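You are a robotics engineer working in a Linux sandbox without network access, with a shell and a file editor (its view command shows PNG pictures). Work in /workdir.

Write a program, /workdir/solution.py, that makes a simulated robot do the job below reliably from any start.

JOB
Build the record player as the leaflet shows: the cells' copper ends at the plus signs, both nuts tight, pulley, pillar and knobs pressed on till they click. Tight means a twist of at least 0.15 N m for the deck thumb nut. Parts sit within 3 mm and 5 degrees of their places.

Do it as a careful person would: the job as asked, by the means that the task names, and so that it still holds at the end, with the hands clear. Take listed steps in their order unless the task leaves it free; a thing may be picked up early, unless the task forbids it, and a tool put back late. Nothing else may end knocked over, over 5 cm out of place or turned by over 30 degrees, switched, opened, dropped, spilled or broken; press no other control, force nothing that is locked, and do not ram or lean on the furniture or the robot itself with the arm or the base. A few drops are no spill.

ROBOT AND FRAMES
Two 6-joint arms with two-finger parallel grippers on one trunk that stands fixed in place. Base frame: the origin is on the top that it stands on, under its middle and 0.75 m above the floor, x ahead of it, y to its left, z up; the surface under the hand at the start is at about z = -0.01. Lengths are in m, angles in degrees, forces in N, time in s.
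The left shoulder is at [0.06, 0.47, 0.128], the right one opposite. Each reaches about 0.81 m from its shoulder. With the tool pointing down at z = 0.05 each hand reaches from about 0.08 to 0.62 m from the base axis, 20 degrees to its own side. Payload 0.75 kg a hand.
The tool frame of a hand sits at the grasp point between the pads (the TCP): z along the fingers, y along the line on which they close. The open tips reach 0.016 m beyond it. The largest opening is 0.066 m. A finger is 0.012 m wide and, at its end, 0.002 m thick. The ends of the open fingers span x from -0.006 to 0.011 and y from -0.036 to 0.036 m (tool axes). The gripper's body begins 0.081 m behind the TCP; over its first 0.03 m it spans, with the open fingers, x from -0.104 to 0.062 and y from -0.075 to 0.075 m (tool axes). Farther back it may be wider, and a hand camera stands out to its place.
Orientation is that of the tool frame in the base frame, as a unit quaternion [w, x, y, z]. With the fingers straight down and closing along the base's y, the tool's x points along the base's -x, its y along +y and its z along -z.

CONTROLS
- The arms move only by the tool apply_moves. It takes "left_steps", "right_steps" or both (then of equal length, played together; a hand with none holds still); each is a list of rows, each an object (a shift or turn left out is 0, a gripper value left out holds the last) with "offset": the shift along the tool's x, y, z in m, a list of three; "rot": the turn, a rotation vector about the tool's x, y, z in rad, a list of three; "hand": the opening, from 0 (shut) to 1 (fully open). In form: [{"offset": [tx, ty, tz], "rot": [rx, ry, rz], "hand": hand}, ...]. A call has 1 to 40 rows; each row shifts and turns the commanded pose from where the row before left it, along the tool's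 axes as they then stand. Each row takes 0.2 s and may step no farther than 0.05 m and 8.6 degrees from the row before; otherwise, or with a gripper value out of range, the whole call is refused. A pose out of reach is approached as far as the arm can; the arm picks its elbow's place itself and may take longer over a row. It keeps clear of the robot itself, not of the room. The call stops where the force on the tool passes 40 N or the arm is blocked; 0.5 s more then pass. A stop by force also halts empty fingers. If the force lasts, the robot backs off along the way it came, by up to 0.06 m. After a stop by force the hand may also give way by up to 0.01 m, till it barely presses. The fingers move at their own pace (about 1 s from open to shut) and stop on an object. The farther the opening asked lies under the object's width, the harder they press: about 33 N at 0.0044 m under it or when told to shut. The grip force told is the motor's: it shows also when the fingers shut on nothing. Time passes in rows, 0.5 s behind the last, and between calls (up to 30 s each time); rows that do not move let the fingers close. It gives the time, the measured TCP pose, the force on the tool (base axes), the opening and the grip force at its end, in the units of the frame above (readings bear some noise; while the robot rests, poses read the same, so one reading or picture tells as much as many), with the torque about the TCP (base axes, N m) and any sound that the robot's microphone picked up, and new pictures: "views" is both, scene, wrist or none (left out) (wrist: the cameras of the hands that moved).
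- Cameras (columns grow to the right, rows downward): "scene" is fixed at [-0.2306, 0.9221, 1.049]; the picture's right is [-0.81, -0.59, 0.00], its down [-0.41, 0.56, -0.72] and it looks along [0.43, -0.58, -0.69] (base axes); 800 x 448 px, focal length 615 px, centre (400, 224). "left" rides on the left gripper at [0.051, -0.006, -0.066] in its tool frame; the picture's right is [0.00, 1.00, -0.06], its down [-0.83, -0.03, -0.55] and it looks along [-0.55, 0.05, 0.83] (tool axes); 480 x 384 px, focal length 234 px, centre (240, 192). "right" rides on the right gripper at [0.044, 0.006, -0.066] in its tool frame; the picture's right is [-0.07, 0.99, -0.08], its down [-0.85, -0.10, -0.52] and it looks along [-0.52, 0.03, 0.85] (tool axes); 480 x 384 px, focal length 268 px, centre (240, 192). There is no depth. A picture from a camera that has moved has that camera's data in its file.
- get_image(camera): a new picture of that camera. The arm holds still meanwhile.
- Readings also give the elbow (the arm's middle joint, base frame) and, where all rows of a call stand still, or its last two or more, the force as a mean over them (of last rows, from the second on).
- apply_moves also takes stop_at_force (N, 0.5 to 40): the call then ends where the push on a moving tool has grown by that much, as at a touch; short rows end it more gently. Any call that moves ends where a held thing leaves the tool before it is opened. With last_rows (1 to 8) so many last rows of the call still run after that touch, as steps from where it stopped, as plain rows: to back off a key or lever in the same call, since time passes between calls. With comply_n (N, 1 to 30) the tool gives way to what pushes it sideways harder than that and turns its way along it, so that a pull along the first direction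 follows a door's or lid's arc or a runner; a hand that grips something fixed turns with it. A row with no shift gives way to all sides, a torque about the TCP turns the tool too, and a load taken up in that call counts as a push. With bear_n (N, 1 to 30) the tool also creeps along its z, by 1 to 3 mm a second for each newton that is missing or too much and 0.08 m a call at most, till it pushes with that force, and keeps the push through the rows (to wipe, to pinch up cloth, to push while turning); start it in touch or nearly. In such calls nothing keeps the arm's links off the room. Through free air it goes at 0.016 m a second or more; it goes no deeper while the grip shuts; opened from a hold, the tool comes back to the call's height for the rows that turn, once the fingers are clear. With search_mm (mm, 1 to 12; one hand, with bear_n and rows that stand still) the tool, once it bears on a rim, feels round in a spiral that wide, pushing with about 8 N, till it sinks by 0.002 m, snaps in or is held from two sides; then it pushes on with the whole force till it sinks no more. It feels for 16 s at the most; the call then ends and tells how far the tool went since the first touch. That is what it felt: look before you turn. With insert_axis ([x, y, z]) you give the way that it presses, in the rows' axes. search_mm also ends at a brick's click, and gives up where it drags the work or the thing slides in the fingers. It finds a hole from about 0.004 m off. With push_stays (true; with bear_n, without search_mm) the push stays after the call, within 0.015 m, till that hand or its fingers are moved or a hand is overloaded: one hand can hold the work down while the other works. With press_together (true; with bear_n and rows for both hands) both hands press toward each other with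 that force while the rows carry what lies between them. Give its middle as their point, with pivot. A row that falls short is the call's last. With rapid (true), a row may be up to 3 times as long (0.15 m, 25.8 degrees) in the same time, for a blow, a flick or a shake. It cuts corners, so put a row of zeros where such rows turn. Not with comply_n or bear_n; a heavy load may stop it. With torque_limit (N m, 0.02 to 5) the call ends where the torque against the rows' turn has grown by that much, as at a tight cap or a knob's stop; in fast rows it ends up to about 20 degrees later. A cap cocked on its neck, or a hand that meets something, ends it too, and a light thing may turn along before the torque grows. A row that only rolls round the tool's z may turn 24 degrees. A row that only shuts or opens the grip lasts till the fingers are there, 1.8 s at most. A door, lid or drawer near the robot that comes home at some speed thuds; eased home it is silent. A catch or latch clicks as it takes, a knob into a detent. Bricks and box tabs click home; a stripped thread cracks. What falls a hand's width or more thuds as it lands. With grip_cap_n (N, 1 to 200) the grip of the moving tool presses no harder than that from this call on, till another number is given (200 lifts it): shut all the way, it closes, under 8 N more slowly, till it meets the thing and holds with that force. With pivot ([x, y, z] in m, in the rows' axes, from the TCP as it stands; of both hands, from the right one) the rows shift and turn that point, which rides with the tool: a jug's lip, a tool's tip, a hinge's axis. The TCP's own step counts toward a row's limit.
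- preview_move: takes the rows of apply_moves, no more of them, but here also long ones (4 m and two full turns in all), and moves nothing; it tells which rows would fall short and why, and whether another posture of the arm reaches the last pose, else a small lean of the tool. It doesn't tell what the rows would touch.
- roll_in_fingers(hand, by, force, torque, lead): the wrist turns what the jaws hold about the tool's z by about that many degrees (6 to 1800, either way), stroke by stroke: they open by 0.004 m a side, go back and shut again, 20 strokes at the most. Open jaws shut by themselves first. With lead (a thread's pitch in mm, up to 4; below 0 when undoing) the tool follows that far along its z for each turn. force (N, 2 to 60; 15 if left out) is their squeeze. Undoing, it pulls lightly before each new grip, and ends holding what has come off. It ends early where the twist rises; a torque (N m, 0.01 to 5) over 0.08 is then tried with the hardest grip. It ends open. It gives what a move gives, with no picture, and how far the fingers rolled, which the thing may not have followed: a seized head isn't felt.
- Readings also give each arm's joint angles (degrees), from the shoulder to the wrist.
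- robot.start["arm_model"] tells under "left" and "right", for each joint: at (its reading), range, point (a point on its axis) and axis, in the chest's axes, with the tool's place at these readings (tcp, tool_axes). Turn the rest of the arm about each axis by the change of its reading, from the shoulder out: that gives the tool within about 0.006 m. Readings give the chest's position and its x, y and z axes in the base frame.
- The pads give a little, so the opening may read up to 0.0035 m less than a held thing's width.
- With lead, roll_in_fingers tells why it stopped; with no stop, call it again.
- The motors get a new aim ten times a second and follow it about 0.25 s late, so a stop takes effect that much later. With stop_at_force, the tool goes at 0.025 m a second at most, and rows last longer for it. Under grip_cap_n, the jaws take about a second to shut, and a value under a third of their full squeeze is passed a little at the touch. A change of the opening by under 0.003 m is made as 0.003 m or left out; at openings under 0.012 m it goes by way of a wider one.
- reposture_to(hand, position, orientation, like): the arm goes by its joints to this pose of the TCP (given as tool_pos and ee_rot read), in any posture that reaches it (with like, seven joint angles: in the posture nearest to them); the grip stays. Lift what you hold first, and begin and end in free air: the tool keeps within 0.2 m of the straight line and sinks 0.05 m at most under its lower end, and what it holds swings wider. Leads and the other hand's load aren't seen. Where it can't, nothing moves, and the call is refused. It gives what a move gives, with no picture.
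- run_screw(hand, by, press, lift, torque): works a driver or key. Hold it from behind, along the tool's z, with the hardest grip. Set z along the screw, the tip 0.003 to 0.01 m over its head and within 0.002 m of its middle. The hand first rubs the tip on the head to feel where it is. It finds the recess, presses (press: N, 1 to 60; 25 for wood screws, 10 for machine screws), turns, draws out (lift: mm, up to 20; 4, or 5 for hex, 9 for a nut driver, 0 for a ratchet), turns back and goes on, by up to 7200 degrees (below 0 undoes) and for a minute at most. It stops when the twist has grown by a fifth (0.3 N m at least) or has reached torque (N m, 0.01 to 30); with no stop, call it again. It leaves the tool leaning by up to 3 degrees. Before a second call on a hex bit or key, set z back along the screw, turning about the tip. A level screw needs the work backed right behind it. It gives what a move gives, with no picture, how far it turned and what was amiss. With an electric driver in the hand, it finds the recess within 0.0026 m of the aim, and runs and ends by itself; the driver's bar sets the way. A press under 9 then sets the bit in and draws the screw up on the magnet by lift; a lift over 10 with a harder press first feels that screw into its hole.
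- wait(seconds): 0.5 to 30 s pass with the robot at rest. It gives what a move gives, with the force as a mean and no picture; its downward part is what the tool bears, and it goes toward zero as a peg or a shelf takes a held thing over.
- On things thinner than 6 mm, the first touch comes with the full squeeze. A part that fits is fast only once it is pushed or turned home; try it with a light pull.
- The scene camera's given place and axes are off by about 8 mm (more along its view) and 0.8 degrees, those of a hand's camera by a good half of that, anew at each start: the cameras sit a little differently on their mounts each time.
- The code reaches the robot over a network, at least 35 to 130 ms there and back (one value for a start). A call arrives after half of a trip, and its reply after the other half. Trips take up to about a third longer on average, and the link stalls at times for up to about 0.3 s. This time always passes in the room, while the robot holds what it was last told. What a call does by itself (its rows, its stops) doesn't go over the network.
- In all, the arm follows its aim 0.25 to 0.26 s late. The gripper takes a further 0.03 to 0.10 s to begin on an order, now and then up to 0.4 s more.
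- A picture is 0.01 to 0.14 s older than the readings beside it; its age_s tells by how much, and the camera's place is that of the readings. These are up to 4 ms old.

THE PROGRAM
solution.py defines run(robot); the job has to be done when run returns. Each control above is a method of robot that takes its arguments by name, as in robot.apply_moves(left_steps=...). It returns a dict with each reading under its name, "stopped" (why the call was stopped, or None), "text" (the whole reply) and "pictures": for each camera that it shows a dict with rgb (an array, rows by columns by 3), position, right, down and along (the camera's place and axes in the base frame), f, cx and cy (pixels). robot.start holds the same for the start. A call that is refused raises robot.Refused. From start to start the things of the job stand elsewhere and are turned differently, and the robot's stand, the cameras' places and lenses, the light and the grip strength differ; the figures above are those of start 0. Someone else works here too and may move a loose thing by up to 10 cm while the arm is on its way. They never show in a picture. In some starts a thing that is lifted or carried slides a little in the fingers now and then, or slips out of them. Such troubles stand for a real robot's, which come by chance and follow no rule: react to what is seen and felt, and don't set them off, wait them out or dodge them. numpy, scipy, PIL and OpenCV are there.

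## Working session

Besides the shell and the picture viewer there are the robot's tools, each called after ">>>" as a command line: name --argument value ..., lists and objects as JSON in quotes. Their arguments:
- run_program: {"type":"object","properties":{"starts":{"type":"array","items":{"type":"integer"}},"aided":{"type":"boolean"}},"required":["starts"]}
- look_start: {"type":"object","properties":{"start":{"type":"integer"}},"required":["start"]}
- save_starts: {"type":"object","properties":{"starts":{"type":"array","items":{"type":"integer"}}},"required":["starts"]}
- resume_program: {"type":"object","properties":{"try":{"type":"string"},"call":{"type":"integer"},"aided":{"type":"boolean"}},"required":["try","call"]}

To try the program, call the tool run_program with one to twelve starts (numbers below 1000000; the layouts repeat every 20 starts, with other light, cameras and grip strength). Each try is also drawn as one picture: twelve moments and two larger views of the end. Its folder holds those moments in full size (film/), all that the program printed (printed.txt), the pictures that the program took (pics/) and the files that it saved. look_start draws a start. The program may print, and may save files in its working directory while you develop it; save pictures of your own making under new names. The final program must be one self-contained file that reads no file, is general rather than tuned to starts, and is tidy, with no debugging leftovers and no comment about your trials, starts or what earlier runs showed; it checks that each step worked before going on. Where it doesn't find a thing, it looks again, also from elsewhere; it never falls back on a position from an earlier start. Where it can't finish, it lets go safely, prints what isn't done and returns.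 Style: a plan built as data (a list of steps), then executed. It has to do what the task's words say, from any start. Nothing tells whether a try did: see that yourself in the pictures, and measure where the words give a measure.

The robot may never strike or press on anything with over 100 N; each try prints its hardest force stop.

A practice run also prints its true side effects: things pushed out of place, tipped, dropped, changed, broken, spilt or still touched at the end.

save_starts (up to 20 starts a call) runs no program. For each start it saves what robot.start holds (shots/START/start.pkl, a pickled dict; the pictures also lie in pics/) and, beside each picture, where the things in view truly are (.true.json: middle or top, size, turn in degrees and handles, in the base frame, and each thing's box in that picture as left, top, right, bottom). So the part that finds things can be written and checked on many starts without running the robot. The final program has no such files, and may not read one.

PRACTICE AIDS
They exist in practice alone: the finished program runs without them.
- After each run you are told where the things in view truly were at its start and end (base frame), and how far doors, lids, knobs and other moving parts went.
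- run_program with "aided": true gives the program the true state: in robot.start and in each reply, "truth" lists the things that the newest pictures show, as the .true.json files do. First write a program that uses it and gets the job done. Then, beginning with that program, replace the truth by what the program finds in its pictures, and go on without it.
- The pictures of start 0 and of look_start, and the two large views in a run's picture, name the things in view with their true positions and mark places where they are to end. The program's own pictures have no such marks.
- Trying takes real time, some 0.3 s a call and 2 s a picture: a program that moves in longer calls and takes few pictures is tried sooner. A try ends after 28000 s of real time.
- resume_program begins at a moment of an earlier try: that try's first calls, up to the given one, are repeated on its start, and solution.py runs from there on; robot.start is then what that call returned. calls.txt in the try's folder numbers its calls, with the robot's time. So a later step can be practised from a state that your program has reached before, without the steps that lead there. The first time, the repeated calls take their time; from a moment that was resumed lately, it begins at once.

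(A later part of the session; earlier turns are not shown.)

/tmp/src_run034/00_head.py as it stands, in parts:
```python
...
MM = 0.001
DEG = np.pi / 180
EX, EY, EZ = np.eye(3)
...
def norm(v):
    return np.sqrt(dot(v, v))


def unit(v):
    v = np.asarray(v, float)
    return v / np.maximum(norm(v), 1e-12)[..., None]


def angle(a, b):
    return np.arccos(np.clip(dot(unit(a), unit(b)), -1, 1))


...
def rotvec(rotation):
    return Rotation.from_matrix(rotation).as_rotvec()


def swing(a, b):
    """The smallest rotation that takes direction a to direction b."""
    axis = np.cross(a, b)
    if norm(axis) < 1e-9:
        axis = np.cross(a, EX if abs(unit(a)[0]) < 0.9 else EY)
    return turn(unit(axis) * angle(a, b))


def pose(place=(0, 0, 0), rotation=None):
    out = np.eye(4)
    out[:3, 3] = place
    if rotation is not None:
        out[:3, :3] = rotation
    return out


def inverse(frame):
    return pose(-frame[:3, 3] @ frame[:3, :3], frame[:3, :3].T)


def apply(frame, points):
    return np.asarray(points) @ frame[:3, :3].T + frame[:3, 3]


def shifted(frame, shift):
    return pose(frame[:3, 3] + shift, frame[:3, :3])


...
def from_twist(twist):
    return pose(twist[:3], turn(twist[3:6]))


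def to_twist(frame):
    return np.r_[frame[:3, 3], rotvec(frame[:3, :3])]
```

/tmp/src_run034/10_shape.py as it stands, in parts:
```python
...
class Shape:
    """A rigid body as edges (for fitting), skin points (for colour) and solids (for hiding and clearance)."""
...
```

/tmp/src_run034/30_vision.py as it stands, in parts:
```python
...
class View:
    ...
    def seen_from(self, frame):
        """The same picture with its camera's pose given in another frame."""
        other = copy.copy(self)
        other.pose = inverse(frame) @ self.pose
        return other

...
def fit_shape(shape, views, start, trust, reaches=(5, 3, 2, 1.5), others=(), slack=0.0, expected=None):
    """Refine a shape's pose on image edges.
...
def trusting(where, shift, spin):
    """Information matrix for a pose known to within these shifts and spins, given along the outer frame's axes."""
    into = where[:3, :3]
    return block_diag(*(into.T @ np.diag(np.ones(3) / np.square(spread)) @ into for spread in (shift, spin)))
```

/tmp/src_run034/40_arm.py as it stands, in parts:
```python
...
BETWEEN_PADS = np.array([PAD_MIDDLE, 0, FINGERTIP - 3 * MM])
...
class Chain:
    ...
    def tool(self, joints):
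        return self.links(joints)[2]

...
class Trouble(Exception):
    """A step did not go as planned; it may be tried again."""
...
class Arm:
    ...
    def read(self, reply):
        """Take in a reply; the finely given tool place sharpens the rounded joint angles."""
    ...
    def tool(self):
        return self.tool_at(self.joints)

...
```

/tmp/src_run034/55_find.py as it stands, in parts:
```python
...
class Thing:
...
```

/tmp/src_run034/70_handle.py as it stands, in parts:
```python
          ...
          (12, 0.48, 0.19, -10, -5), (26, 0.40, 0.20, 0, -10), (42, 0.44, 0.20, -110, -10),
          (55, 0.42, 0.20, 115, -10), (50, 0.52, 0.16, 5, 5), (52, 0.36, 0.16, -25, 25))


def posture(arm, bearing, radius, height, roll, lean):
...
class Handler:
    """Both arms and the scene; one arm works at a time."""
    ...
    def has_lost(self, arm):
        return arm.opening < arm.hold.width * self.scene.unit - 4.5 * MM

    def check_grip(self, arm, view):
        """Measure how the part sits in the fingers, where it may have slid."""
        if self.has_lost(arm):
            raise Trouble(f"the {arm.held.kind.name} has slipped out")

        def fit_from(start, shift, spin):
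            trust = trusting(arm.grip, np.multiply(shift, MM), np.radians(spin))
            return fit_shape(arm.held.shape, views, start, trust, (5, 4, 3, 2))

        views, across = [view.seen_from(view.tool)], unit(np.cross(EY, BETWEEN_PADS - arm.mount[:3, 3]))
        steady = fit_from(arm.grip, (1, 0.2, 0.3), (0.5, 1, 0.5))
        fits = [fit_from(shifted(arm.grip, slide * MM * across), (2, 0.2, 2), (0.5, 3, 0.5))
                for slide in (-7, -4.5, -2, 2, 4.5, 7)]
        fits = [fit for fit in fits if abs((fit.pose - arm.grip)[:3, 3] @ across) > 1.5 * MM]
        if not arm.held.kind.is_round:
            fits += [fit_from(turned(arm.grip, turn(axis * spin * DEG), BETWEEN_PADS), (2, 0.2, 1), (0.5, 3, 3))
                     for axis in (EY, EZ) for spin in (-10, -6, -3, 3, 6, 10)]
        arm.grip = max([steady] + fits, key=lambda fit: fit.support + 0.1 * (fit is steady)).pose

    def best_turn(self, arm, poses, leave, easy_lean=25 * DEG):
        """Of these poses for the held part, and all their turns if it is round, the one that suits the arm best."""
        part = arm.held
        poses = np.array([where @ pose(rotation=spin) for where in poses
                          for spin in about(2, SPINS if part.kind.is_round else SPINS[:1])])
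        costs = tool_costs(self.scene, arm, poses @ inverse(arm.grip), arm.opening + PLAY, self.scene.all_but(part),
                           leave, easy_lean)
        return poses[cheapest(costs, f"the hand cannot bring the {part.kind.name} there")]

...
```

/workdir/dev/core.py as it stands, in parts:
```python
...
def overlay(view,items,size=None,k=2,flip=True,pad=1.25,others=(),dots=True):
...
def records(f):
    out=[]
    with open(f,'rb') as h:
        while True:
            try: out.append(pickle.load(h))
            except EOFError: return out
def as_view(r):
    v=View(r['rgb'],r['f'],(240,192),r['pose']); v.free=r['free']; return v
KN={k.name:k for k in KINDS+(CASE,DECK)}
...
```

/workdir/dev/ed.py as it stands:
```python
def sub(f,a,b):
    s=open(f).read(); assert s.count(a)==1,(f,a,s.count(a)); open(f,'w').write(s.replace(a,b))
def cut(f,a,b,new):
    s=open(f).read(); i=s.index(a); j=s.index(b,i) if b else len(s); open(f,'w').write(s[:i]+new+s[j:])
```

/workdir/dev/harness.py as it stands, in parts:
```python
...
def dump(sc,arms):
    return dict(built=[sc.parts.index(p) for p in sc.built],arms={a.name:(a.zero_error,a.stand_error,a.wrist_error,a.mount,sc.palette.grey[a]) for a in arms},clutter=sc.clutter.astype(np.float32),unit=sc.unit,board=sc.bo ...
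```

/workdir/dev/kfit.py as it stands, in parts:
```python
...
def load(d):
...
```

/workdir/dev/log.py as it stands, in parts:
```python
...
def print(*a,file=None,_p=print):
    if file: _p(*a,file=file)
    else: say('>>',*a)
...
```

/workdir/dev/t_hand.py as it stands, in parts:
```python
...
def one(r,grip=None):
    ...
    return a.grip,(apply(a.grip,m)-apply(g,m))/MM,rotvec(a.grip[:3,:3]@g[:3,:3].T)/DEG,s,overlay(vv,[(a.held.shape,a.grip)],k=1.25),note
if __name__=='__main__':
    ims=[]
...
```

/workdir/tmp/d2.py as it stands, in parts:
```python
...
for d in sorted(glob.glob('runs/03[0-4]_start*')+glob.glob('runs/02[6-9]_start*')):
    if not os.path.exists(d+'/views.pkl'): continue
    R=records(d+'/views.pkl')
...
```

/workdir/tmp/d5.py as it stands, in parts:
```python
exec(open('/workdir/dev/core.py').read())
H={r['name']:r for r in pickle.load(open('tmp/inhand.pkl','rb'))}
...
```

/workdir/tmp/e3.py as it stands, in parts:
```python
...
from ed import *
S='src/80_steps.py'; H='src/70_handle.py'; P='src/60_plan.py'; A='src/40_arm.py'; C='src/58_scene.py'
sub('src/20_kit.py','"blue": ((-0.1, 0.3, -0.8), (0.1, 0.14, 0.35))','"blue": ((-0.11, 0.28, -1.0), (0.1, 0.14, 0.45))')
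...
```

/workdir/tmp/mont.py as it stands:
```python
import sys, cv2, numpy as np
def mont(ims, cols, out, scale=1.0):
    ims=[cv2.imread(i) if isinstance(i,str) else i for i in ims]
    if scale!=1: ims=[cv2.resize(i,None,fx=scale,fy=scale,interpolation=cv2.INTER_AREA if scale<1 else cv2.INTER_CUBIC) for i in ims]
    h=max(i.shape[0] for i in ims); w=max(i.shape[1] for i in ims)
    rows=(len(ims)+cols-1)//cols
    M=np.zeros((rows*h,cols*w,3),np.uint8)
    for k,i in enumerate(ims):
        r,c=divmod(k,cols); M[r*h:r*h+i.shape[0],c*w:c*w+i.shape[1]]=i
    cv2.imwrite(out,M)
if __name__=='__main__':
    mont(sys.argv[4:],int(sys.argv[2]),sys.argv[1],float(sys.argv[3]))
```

View /workdir/tmp/a.png

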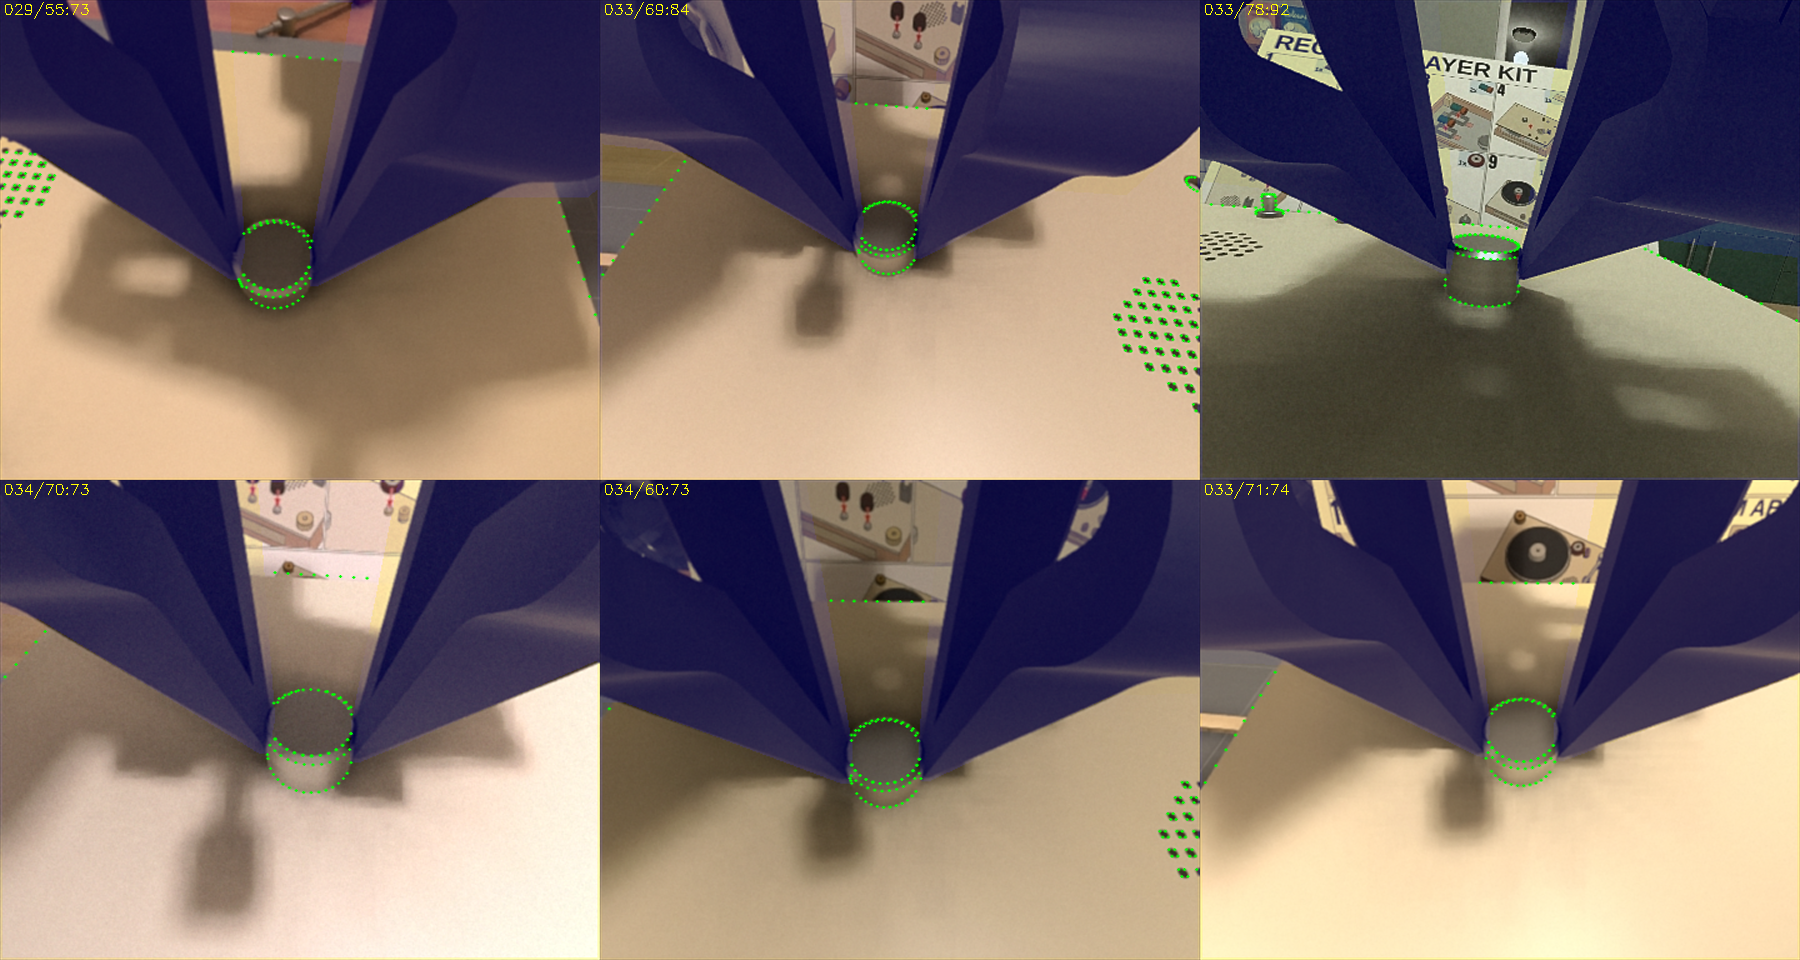

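```bash
cd /workdir && cat > tmp/d6.py <<'E'
exec(open('/workdir/dev/core.py').read())
hand=[]
for d in sorted(glob.glob('runs/03[34]_start*')+glob.glob('runs/029_start*')):
    if not os.path.exists(d+'/views.pkl'): continue
    R=records(d+'/views.pkl'); k=0
    for n,r in enumerate(R):
        if r.get('held'):
            k=k+1 if R[n-1].get('held') else 0
            if not k: g0=r['grip']
            ok,buf=cv2.imencode('.png',r['rgb'])
            hand.append(dict(r,name=d[5:].replace('_start','/')+':%d'%n,truth=None,k=k,g0=g0,rgb=buf,free=np.packbits(r['free'])))
print(len(hand)); pickle.dump(hand,open('tmp/allhand.pkl','wb'))
E
python3 tmp/d6.py; cat > tmp/d7.py <<'E'
exec(open('/workdir/dev/core.py').read())
H=pickle.load(open('tmp/allhand.pkl','rb')); out=[]
def unpack(r): return dict(r,rgb=cv2.imdecode(r['rgb'],1),free=np.unpackbits(r['free']).reshape(384,480))
for r in H:
    if r['k']!=1 or r['held']=='deck': continue
    r=unpack(r); k=KN[r['held']]; sh=k.build(Shape(r['unit']/MM,max(2,k.mark[3]/20))); v=as_view(r).seen_from(r['tool']); g=r['g0']
    hold=min(k.holds,key=lambda h:abs(h.width*r['unit']-r['opening'])); m=np.multiply(hold.middle,r['unit']); c=apply(g,m); dn=-r['tool'][2,:3]; dn=unit(dn*(1,0,1)); sd=np.cross(EY,dn)
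    def f(s,sp=(1,.2,1),sn=(.5,1.5,.5)):
        f=fit_shape(sh,[v],s,trusting(s,np.array(sp)*MM,np.radians(sn)),(4,3,2,2)); d=(apply(f.pose,m)-c)/MM
        return f.support,d@sd,d@dn,rotvec(f.pose[:3,:3]@g[:3,:3].T)[1]/DEG
    st=f(g,(.4,.2,.3),(.5,1,.5))
    A=max(f(shifted(g,dn*z*MM),(.4,.2,.7)) for z in (-6,-4.5,-3,-1.5,1.5,3,4.5,6,7.5,9)); B=max(f(shifted(g,sd*z*MM),(.7,.2,.4)) for z in (-6,-4.5,-3,-1.5,1.5,3,4.5,6))
    b=max(A,B)
    if b[0]>st[0]+.08 and np.hypot(*b[1:3])>1.2: print(r['name'],r['held'][:6],'lean %.0f'%(angle(dn,EZ)/DEG),'| %.2f'%st[0],'| down %.2f %.1f %.1f %.1f'%A,'| side %.2f %.1f %.1f %.1f'%B)
print(sum(r['k']==1 for r in H))
E
python3 tmp/d7.py
```

```text
927
029/45:167 platte lean 21 | 0.23 | down 0.64 -0.2 3.7 0.1 | side 0.48 1.4 0.2 1.9
029/47:121 pillar lean 21 | 0.43 | down 0.56 -0.2 2.0 -0.1 | side 0.41 1.6 -0.0 -0.7
029/47:126 pulley lean 29 | 0.75 | down 0.85 -0.1 1.4 0.5 | side 0.73 1.6 0.2 -0.1
029/55:129 knob lean 37 | 0.68 | down 0.83 0.0 1.6 -0.0 | side 0.69 -0.6 -0.4 -0.8
029/55:134 knob lean 0 | 0.57 | down 0.72 0.4 -1.2 -1.0 | side 0.63 -0.8 0.2 -0.5
029/58:167 platte lean 15 | 0.17 | down 0.55 -0.1 5.9 -0.2 | side 0.41 4.3 0.2 2.0
033/64:178 counte lean 6 | 0.64 | down 0.75 0.8 -1.7 -0.7 | side 0.67 0.3 -0.5 1.2
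033/69:149 knob lean 21 | 0.80 | down 0.93 -0.0 1.6 0.0 | side 0.79 0.4 0.3 0.3
033/71:64 cell lean 1 | 0.44 | down 0.71 0.4 2.5 -1.2 | side 0.55 2.2 0.2 1.1
033/71:232 counte lean 15 | 0.57 | down 0.71 0.3 2.9 1.4 | side 0.63 1.0 0.2 0.1
033/75:135 knob lean 4 | 0.41 | down 0.53 0.3 -1.3 -0.3 | side 0.43 -0.7 0.1 -0.8
033/78:83 cell lean 21 | 0.18 | down 0.82 0.3 2.5 0.8 | side 0.54 1.6 0.8 3.6
033/78:178 platte lean 15 | 0.47 | down 0.55 -0.5 2.4 -0.2 | side 0.58 -1.9 1.0 1.5
033/79:149 knob lean 8 | 0.35 | down 0.47 -0.3 1.3 0.2 | side 0.40 -0.8 0.1 -0.6
033/79:166 platte lean 29 | 0.41 | down 0.57 -0.2 1.5 -0.2 | side 0.53 2.8 -0.4 0.4
034/60:47 motor lean 23 | 0.61 | down 0.69 0.6 -1.2 1.3 | side 0.68 0.2 -0.7 2.0
034/62:47 motor lean 14 | 0.22 | down 0.73 -0.5 3.7 0.8 | side 0.59 1.6 0.1 -0.7
034/70:142 knob lean 3 | 0.70 | down 0.80 0.1 -1.4 -0.5 | side 0.68 -0.6 -0.1 -0.1
034/72:147 knob lean 53 | 0.63 | down 0.42 0.3 1.0 -0.3 | side 0.91 3.9 -0.8 0.6
034/74:137 pillar lean 1 | 0.16 | down 0.53 -0.1 4.2 0.9 | side 0.34 3.7 -0.1 1.7
430
```

```bash
cd /workdir && python3 dev/t_hand.py tone | tr -s ' ' | awk '{print}' | python3 -c "
import sys,re
for l in sys.stdin:
    v=[float(x) for x in re.findall(r'-?\d+\.\d*',l)]
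    if max(map(abs,v[:6]))>1.0 or v[6]<.35: print(l.strip())
"; cat dev/ed.py
```

```text
029/40:156 l [-0. -0.2 -6.5] [ 0. 6.1 -0.4] 0.84
029/48:165 r [-0.1 -0.1 -0.3] [-0.2 0.3 2.6] 0.43
029/48:166 r [ 0.5 -0. -0.8] [0.1 2.1 0. ] 0.50
029/55:152 r [-0.4 0.2 -0.8] [ 0.2 4.2 -0.7] 0.52
033/64:170 r [-0.1 -0.1 -0. ] [-0. -0. 0.2] 0.29
033/64:171 r [0.2 0.2 0.2] [ 0.2 -8.5 -1.1] 0.48
033/75:158 r [-0.3 -0.3 -0.1] [-0.2 0.1 0. ] 0.31
033/77:157 r [ 0. -0.2 -0. ] [-0.3 -0.1 1.2] 0.54
034/62:154 r [-0.9 -0.1 0.3] [-0. 3.6 2.3] 0.52
034/67:165 r [ 1.2 0.2 -0.1] [ 0.1 -0.6 0.1] 0.52
034/68:190 r [ 0.6 -0.1 -0.5] [-0.1 3.3 -2.4] 0.49
034/73:152 r [ 0.3 -0.4 0.2] [-0.4 -3.7 1.3] 0.59
034/73:153 r [-0.1 0.1 0. ] [-0.1 4.1 1.6] 0.63
034/74:170 r [-0.9 -0.1 -0.1] [-0.1 -0.3 1.1] 0.37
def sub(f,a,b):
    s=open(f).read(); assert s.count(a)==1,(f,a,s.count(a)); open(f,'w').write(s.replace(a,b))
def cut(f,a,b,new):
    s=open(f).read(); i=s.index(a); j=s.index(b,i) if b else len(s); open(f,'w').write(s[:i]+new+s[j:])
```

```bash
cd /workdir && cat > tmp/d8.py <<'E'
exec(open('/workdir/dev/t_hand.py').read().split("if __name__")[0])
D={r['name']:r for r in H}; ims=[]
for n in sys.argv[1:]:
    r=D[n]; g=one(r)[0]; v=as_view(r).seen_from(r['tool']); sh=KN[r['held']].build(Shape(r['unit']/MM)); v.rgb=(255*(v.rgb/255)**.7).astype(np.uint8)
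    ims.append(cv2.putText(overlay(v,[(sh,g),(sh,r['grip'])],480,pad=1.15),n,(3,14),0,.5,(0,255,255)))
mont(ims,4,'tmp/a.png')
E
python3 tmp/d8.py 029/40:156 029/48:165 029/55:152 033/64:170 033/64:171 034/62:154 034/68:190 034/73:152 034/74:170 033/75:158 033/77:157 034/67:165
```

```text
(no output)
```

View /workdir/tmp/a.png

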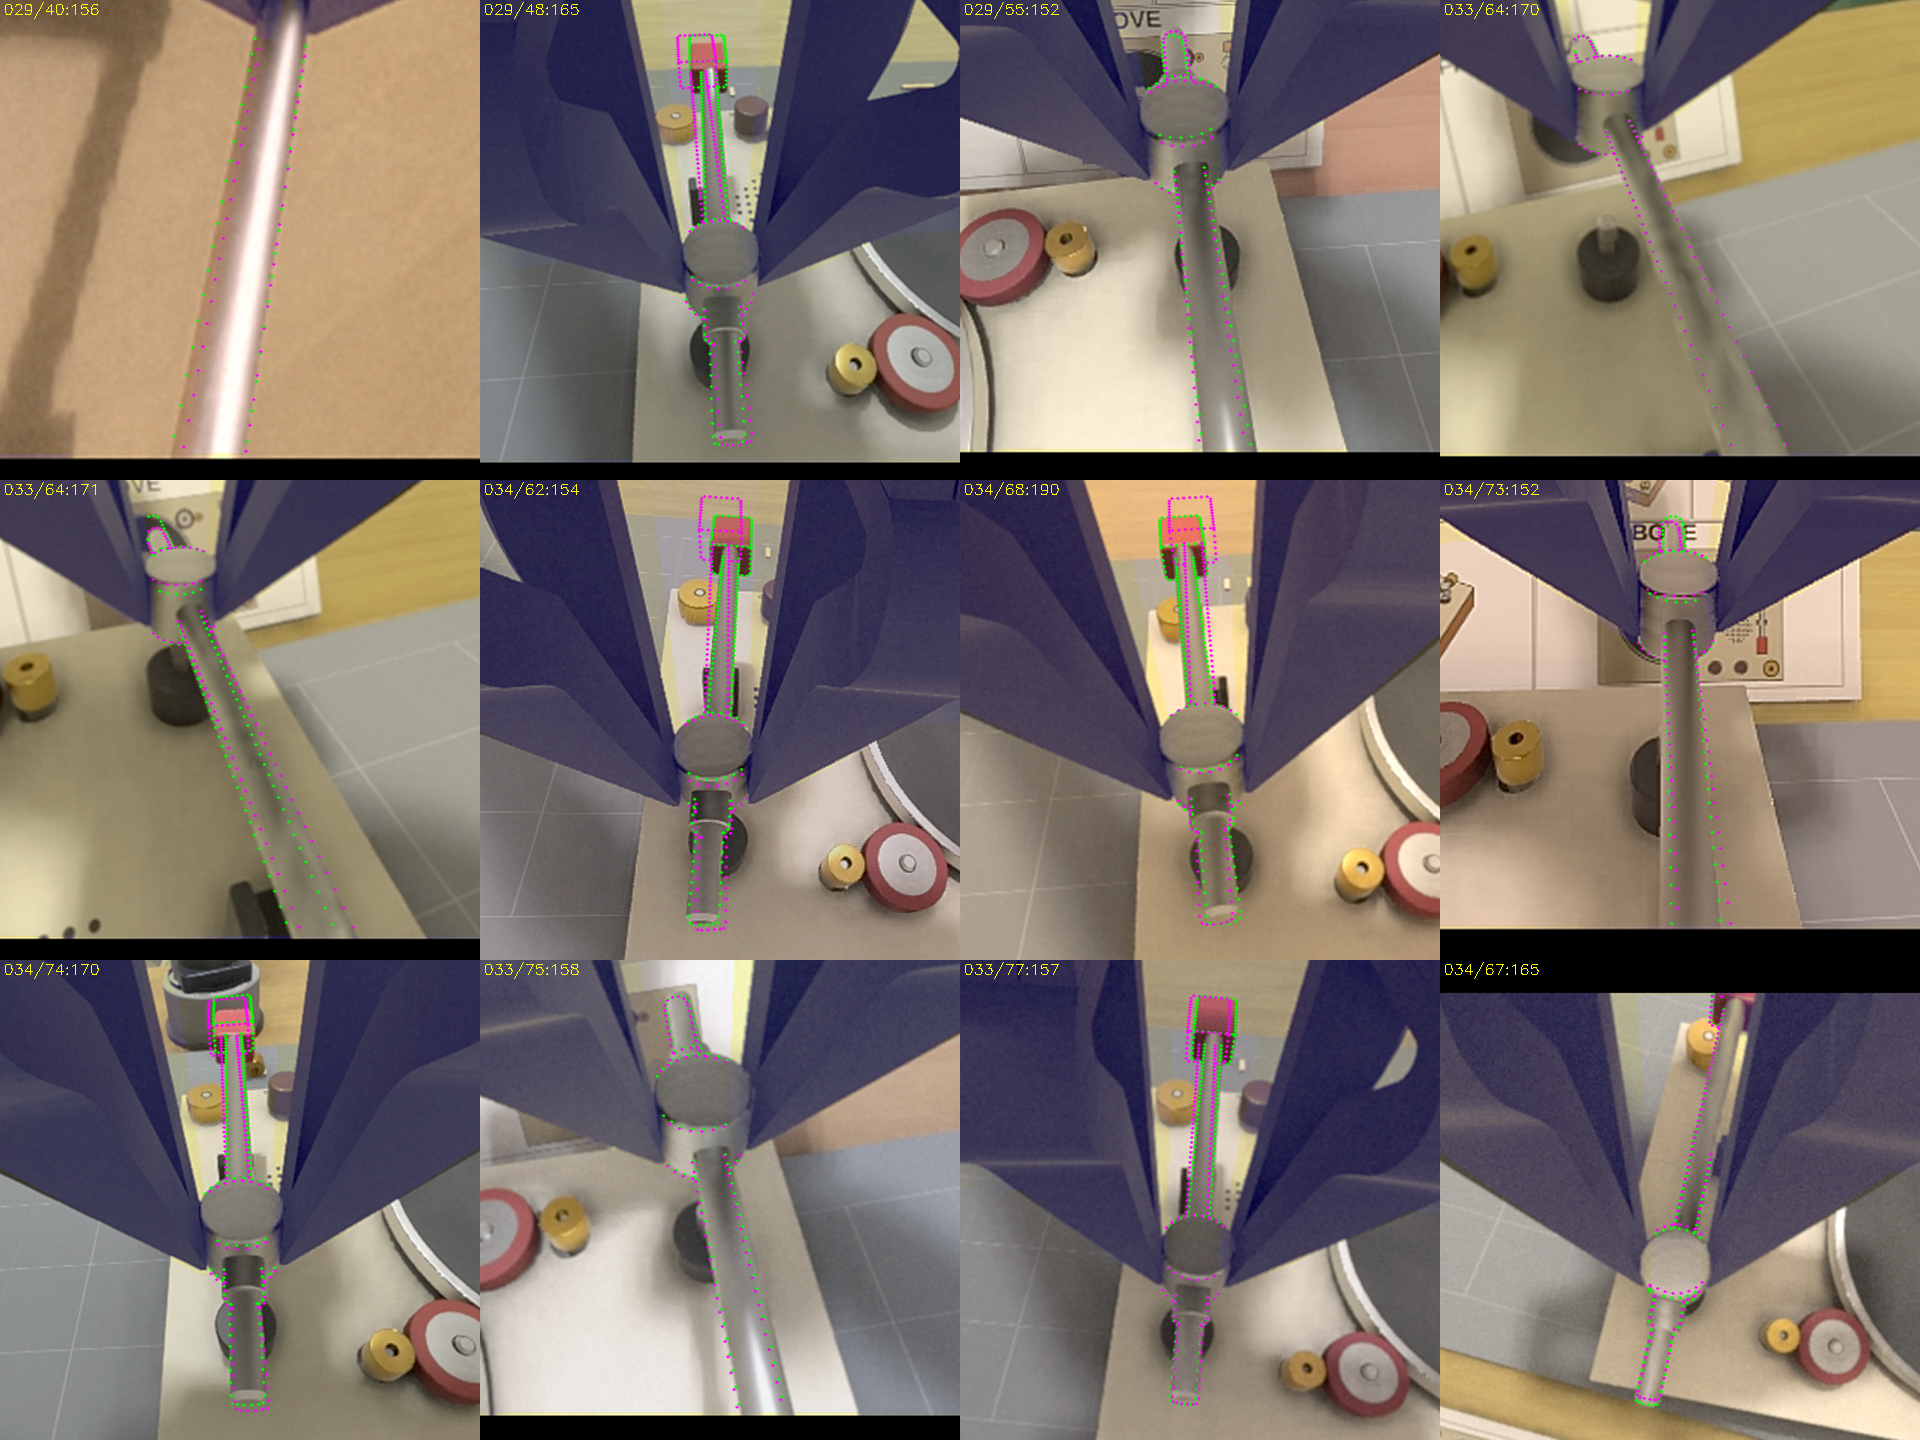

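```bash
cd /workdir && python3 - <<'E'
exec(open('dev/ed.py').read())
cut('src/70_handle.py','    def check_grip(','    def best_turn(','''    def check_grip(self, arm, view):
        """Measure how the part sits in the fingers; the less likely a slip, the better it must match the view."""
        if self.has_lost(arm):
            raise Trouble(f"the {arm.held.kind.name} has slipped out")

        def fit_from(slip):
            start = from_twist(np.multiply(slip, np.repeat((MM, DEG), 3))) @ before
            trust = trusting(start, np.multiply((0.6, 0.2, 0.5), MM), np.radians([0.5, 1.2, 1.0]))
            return fit_shape(arm.held.shape, [view.seen_from(view.tool @ pads)], start, trust, (5, 4, 3, 2))

        pads = pose(BETWEEN_PADS, swing(EZ, -view.tool[2, :3] * (1, 0, 1)))
        before = inverse(pads) @ arm.grip
        spins = (0,) if arm.held.kind.is_round else (-7, -4.5, -2, 0, 2, 4.5, 7)
        slips = ({(side, 0, 0, 0, 0, 0) for side in (-5, -2.5, 2.5, 5)}
                 | {(0, 0, drop, 0, pitch, 0) for drop in range(-4, 9, 2) for pitch in spins}
                 | {(0, 0, 0, 0, pitch, yaw) for pitch in spins for yaw in spins})
        arm.grip = pads @ max(map(fit_from, slips),
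                              key=lambda fit: fit.support - norm(SLIP_COST * to_twist(fit.pose @ inverse(before)))).pose

''')
sub('src/70_handle.py','''(52, 0.36, 0.16, -25, 25))
''','''(52, 0.36, 0.16, -25, 25))
SLIP_COST = np.r_[np.array([0.05, 0.05, 0.025]) / MM, np.array([0.04, 0.035, 0.035]) / DEG]     # z points down
''')
E
cat > dev/t_hand.py <<'E'
exec(open('/workdir/dev/core.py').read())
H=pickle.load(open('/workdir/tmp/allhand.pkl','rb'))
def unpack(r): return dict(r,rgb=cv2.imdecode(r['rgb'],1),free=np.unpackbits(r['free']).reshape(384,480))
class O: pass
def one(r,grip):
    a=O(); k=KN[r['held']]; a.held=Thing(k,k.build(Shape(r['unit']/MM,max(2,k.mark[3]/20) if k.mark else 2)),None); a.grip=grip; a.mount=inverse(r['tool'])@r['pose']; a.opening=r['opening']
    a.hold=min(k.holds,key=lambda h:abs(h.width*r['unit']-a.opening))
    h=Handler.__new__(Handler); h.scene=O(); h.scene.unit=r['unit']; v=as_view(r); v.tool=r['tool']; g=r['g0']
    try: h.check_grip(a,v)
    except Trouble as t: pass
    m=np.multiply(a.hold.middle,r['unit']); vv=v.seen_from(v.tool); S=swing(EZ,-v.tool[2,:3]*(1,0,1))
    s=fit_shape(a.held.shape,[vv],a.grip,np.eye(6)*1e14,(2,)).support; vv.rgb=(255*(v.rgb/255)**.7).astype(np.uint8)
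    return a.grip,(apply(a.grip,m)-apply(g,m))@S/MM,rotvec(a.grip[:3,:3]@g[:3,:3].T)@S/DEG,s,lambda:cv2.putText(overlay(vv,[(a.held.shape,a.grip)],400),r['name'],(3,14),0,.5,(0,255,255))
ims=[];seq=[];stat={}
for r in H:
    if sys.argv[1:] and not r['held'].startswith(sys.argv[1]): continue
    if r['k']==0: g=r['g0']; seq.append([r['name'],r['held']])
    if r['k']>1: continue
    g,d,w,s,im=one(unpack(r),g); seq[-1].append((d,w,s))
    if r['name'] in sys.argv[2:]: ims.append(im())
for n,k,*x in seq:
    stat.setdefault(k,[]).append(np.r_[x[-1][0],x[-1][1],x[-1][2]])
    if any(norm(d)>1.3 or norm(w)>1.8 or s<.33 for d,w,s in x): print(n,k[:7],*['| %.1f %.1f  p%.1f y%.1f  %.2f'%(d[0],d[2],w[1],w[2],s) for d,w,s in x])
for k,x in stat.items(): print(k,len(x),np.median(x,0),np.median(abs(x-np.median(x,0)),0)*1.5)
if ims: mont(ims,4,'/workdir/tmp/a.png')
E
time python3 dev/t_hand.py
```

```text
029/40:46 motor | -0.3 0.0  p1.9 y0.0  0.73 | -0.5 0.2  p1.9 y0.0  0.75
029/40:138 idler | -2.3 -0.2  p-0.3 y-0.0  0.80 | -2.3 -0.2  p-0.4 y-0.0  0.79
029/40:167 counter | 0.2 -2.0  p0.0 y0.4  0.70 | 0.3 -0.1  p0.0 y1.0  0.69
029/45:117 nut | 0.4 2.2  p-0.6 y-0.0  0.60
029/45:166 platter | -0.2 3.7  p0.2 y-0.0  0.65 | -0.2 3.7  p0.1 y-0.0  0.63
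029/45:180 counter | -1.2 -0.6  p-0.3 y0.3  0.93 | -1.3 -0.5  p-0.1 y0.4  0.81
029/47:46 motor | -0.1 -0.0  p1.6 y-0.0  0.79 | 0.1 -0.2  p1.9 y-0.0  0.72
029/47:120 pillar | -0.3 2.0  p0.2 y-0.0  0.53 | -1.0 2.8  p-1.4 y0.0  0.65
029/47:125 pulley | -0.4 1.6  p0.3 y-0.0  0.82 | -0.4 1.6  p0.5 y-0.0  0.87
029/48:165 tone ar | -0.2 -0.1  p2.0 y2.5  0.48 | 0.0 -0.3  p2.1 y2.6  0.49
029/48:172 counter | 0.9 -1.5  p-0.6 y-0.3  0.94 | 0.9 -1.4  p-0.5 y-0.2  0.87
029/55:73 deck | 0.6 1.2  p2.4 y0.2  0.56 | 0.6 1.5  p0.7 y-0.5  0.59
029/55:128 knob | 0.1 1.9  p-0.1 y0.0  0.91 | 0.1 1.9  p-0.2 y0.0  0.83
029/55:133 knob | 0.7 -1.5  p-0.7 y0.0  0.87 | 0.6 -1.4  p-1.0 y0.0  0.71
029/55:152 tone ar | 0.6 -1.8  p-0.1 y-0.6  0.48 | 0.9 -1.9  p-0.2 y-0.4  0.53
029/55:159 counter | 0.1 -0.3  p0.5 y-0.0  0.86 | 1.1 -1.6  p0.2 y-0.1  0.83
029/57:46 motor | -0.4 0.1  p1.7 y0.0  0.74 | -0.3 -0.1  p1.8 y0.0  0.77
029/57:118 pillar | 0.7 -1.7  p-0.9 y0.0  0.57 | 0.9 -1.7  p-0.9 y0.0  0.50
029/58:88 nut | -0.1 1.9  p-1.0 y0.0  0.60
029/58:109 nut | 0.2 0.2  p-1.0 y0.0  0.65 | 0.2 0.2  p-1.9 y0.0  0.61
029/58:166 platter | 0.1 -0.6  p1.0 y0.0  0.53 | 0.6 3.4  p1.3 y0.0  0.50
033/61:46 motor | -0.2 -1.7  p0.5 y0.0  0.67 | -0.3 -1.4  p0.6 y0.0  0.75
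033/61:73 deck | 0.8 -1.3  p0.5 y-0.5  0.63 | 0.8 -1.3  p0.4 y-0.4  0.65
033/61:176 counter | 0.9 -1.5  p0.4 y0.1  0.90 | 0.8 -1.3  p0.5 y0.2  0.91
033/64:57 motor | -0.2 0.1  p1.9 y0.0  0.70 | -0.0 -0.2  p1.8 y-0.0  0.70
033/64:109 nut | 0.8 -1.4  p-0.3 y0.0  0.72
033/64:170 tone ar | -0.0 -0.2  p2.0 y1.0  0.36 | 0.1 -0.2  p1.0 y1.4  0.43
033/64:177 counter | 1.0 -1.8  p0.2 y-0.4  0.84 | 1.2 -2.0  p0.5 y-0.4  0.83
033/69:84 deck | 0.0 -0.3  p-0.2 y-0.9  0.35 | 0.7 2.7  p-4.8 y-2.2  0.62
033/69:148 knob | -0.1 2.0  p0.1 y-0.0  0.96 | -0.1 2.0  p0.1 y0.0  0.97
033/71:46 motor | -0.4 1.4  p1.7 y-0.0  0.73 | -0.2 1.1  p1.5 y-0.0  0.75
033/71:63 cell | 0.3 2.4  p-1.1 y0.4  0.83 | 0.3 2.5  p-1.2 y0.6  0.71
033/71:73 deck | 0.0 -0.2  p-0.0 y-0.1  0.62 | 0.5 2.2  p-0.7 y-0.3  0.63
033/71:182 counter | -0.7 1.8  p-0.5 y0.0  0.82 | -0.1 -0.1  p-0.3 y-0.1  0.88
033/71:226 counter | 0.2 2.0  p0.2 y-0.0  0.85 | 0.3 1.9  p0.4 y0.2  0.62
033/71:231 counter | 0.6 0.0  p0.4 y-0.1  0.81 | 0.5 1.9  p1.1 y-0.1  0.72
033/71:242 counter | 0.2 -0.1  p-0.3 y0.2  0.85 | 1.3 -1.3  p-0.2 y0.2  0.92
033/71:247 counter | 1.0 -1.7  p0.1 y0.0  0.84 | 1.1 -1.5  p0.8 y-0.1  0.62
033/71:252 counter | 0.2 -2.0  p0.2 y0.4  0.89 | 0.2 -2.0  p0.4 y0.5  0.91
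033/75:134 knob | -0.1 -0.3  p0.1 y0.0  0.58 | 0.7 -1.8  p-0.4 y0.0  0.64
033/75:158 tone ar | 0.7 -1.8  p-0.3 y0.1  0.40 | 0.9 -1.9  p-0.7 y0.5  0.48
033/76:125 pillar | -0.9 1.6  p-0.6 y-0.3  0.42
033/77:46 motor | -0.3 -0.0  p1.7 y-0.0  0.77 | -0.0 -0.3  p1.8 y-0.0  0.73
033/77:120 pillar | -1.5 1.6  p1.5 y-0.0  0.50 | -1.6 1.6  p2.0 y-0.0  0.51
033/78:82 cell | -0.0 2.7  p-0.0 y-0.0  0.86 | 0.2 2.6  p0.5 y-0.2  0.81
033/78:92 deck | 0.8 3.4  p-0.2 y0.3  0.78 | 1.0 3.4  p-0.1 y0.4  0.76
033/78:150 knob | 1.2 0.5  p-0.0 y-0.4  0.71
033/78:177 platter | -0.2 2.5  p-0.3 y0.0  0.58 | -0.6 2.5  p-0.2 y-0.0  0.56
033/79:104 nut | 0.2 2.2  p-0.2 y-0.0  0.61
033/79:148 knob | -0.1 -0.0  p-0.1 y0.0  0.52 | -0.5 1.9  p0.1 y-0.0  0.50
033/79:165 platter | -0.4 1.5  p-0.2 y-0.0  0.56 | -0.5 1.4  p-0.0 y-0.0  0.58
033/79:179 counter | -0.0 2.2  p-0.6 y-0.2  0.84
034/60:39 speaker | -1.2 0.4  p-0.7 y-0.0  0.72 | -1.2 0.5  p-0.4 y-0.0  0.68
034/60:46 motor | 0.6 -1.2  p1.5 y0.0  0.70 | 0.8 -1.4  p1.6 y0.0  0.71
034/60:73 deck | 1.2 0.3  p-0.6 y0.8  0.48 | 1.9 -0.0  p-0.7 y-0.2  0.34
034/62:46 motor | -0.6 3.7  p1.1 y0.0  0.70 | -0.5 3.6  p0.8 y-0.0  0.73
034/62:154 tone ar | -0.7 0.2  p3.7 y2.4  0.53 | -0.7 0.2  p3.7 y2.4  0.52
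034/67:39 speaker | 0.2 0.8  p-1.6 y-0.0  0.76 | 0.2 0.6  p-1.9 y-0.0  0.75
034/67:46 motor | 1.1 -1.2  p1.1 y0.0  0.66 | 0.7 -0.7  p2.0 y0.0  0.67
034/67:136 pulley | -0.2 2.0  p0.1 y0.0  0.82 | -0.2 1.9  p0.1 y-0.0  0.94
034/67:165 tone ar | 1.1 -1.7  p-0.1 y0.2  0.52 | 1.1 -1.4  p-0.1 y0.3  0.44
034/68:39 speaker | -1.3 0.8  p-1.0 y0.0  0.60 | -1.3 0.9  p-0.7 y0.0  0.60
034/68:190 tone ar | 0.3 -0.1  p3.2 y-2.4  0.48 | 0.4 -0.2  p3.2 y-2.3  0.49
034/68:197 counter | 1.1 -0.9  p0.7 y0.3  0.84 | 0.9 -0.9  p0.4 y0.4  0.67
034/70:73 deck | 0.8 3.6  p-2.2 y-0.6  0.50 | 0.8 3.8  p-2.5 y-0.3  0.56
034/70:101 nut | -1.0 1.4  p-0.3 y0.0  0.59 | -0.9 1.2  p-0.6 y0.0  0.56
034/70:167 counter | 0.5 0.1  p0.3 y-0.0  0.84 | 1.5 -1.2  p0.4 y-0.3  0.87
034/72:146 knob | 2.3 -0.4  p0.5 y-0.0  0.88 | 2.4 -0.3  p0.8 y-0.0  0.90
034/72:164 idler | 0.4 -1.8  p-1.8 y0.0  0.44
034/72:189 counter | -1.1 0.9  p0.6 y0.5  0.92 | -0.9 0.7  p0.9 y0.4  0.91
034/73:46 motor | -0.2 2.1  p1.2 y-0.0  0.82 | -0.2 1.9  p1.4 y-0.0  0.79
034/73:97 nut | -0.1 2.0  p0.2 y0.0  0.71
034/73:118 pillar | -1.0 1.8  p0.9 y0.0  0.64 | -1.0 1.8  p0.8 y-0.0  0.59
034/73:152 tone ar | 0.1 0.2  p-0.3 y1.2  0.54 | 0.0 0.2  p0.5 y2.6  0.65
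034/73:159 counter | 1.2 -1.5  p0.1 y0.0  0.91 | 1.2 -1.4  p0.0 y-0.2  0.86
034/74:136 pillar | 0.3 0.4  p0.2 y-0.0  0.47 | -0.0 4.1  p1.1 y-0.0  0.53
034/74:141 pulley | 0.9 -1.5  p-0.5 y-0.0  0.65 | 1.0 -1.4  p-0.6 y-0.0  0.61
034/74:170 tone ar | -0.0 2.0  p1.2 y1.0  0.42 | -0.0 2.0  p1.3 y1.3  0.41
034/74:178 counter | 0.6 -1.8  p-0.0 y-0.1  0.76 | 0.6 -1.7  p0.0 y-0.1  0.83
speaker 31 [-0.19 -0.09  0.5  -0.1  -0.62  0.    0.68] [0.28 0.27 0.2  0.27 0.66 0.   0.08]
motor 29 [-0.11 -0.08 -0.14 -0.03  1.42  0.    0.74] [0.27 0.37 0.38 0.29 0.43 0.01 0.03]
cell 60 [ 0.12  0.07 -0.02  0.   -0.26  0.01  0.81] [0.23 0.17 0.38 0.   0.29 0.4  0.07]
deck 29 [ 0.36  0.11 -0.28 -0.02  0.01 -0.09  0.72] [0.45 0.14 0.59 0.24 0.2  0.31 0.14]
nut 84 [ 0.02  0.02  0.14 -0.   -0.44  0.    0.63] [0.23 0.14 0.19 0.06 0.53 0.   0.05]
pillar 30 [-0.06 -0.11  0.12 -0.15  0.49 -0.    0.61] [0.32 0.27 0.32 0.23 0.76 0.   0.08]
pulley 29 [ 0.08 -0.02 -0.05 -0.    0.04 -0.    0.87] [0.23 0.2  0.17 0.17 0.36 0.   0.07]
knob 62 [ 0.03 -0.07 -0.17 -0.05 -0.26 -0.    0.67] [0.36 0.24 0.28 0.18 0.29 0.   0.12]
idler 29 [ 0.04 -0.03  0.02 -0.03 -0.14 -0.    0.82] [0.17 0.26 0.18 0.07 0.33 0.   0.03]
platter 28 [ 0.09 -0.08  0.22 -0.01 -0.25 -0.    0.63] [0.45 0.23 0.27 0.2  0.31 0.   0.07]
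tone arm 29 [-0.01 -0.04 -0.18 -0.03  0.15  0.2   0.53] [0.39 0.22 0.23 0.17 0.56 0.78 0.03]
counterweight 41 [ 0.19 -0.03 -0.22  0.    0.11 -0.03  0.83] [0.49 0.18 0.49 0.   0.41 0.3  0.09]
real	2m34.531s
user	2m33.568s
sys	0m1.132s
```

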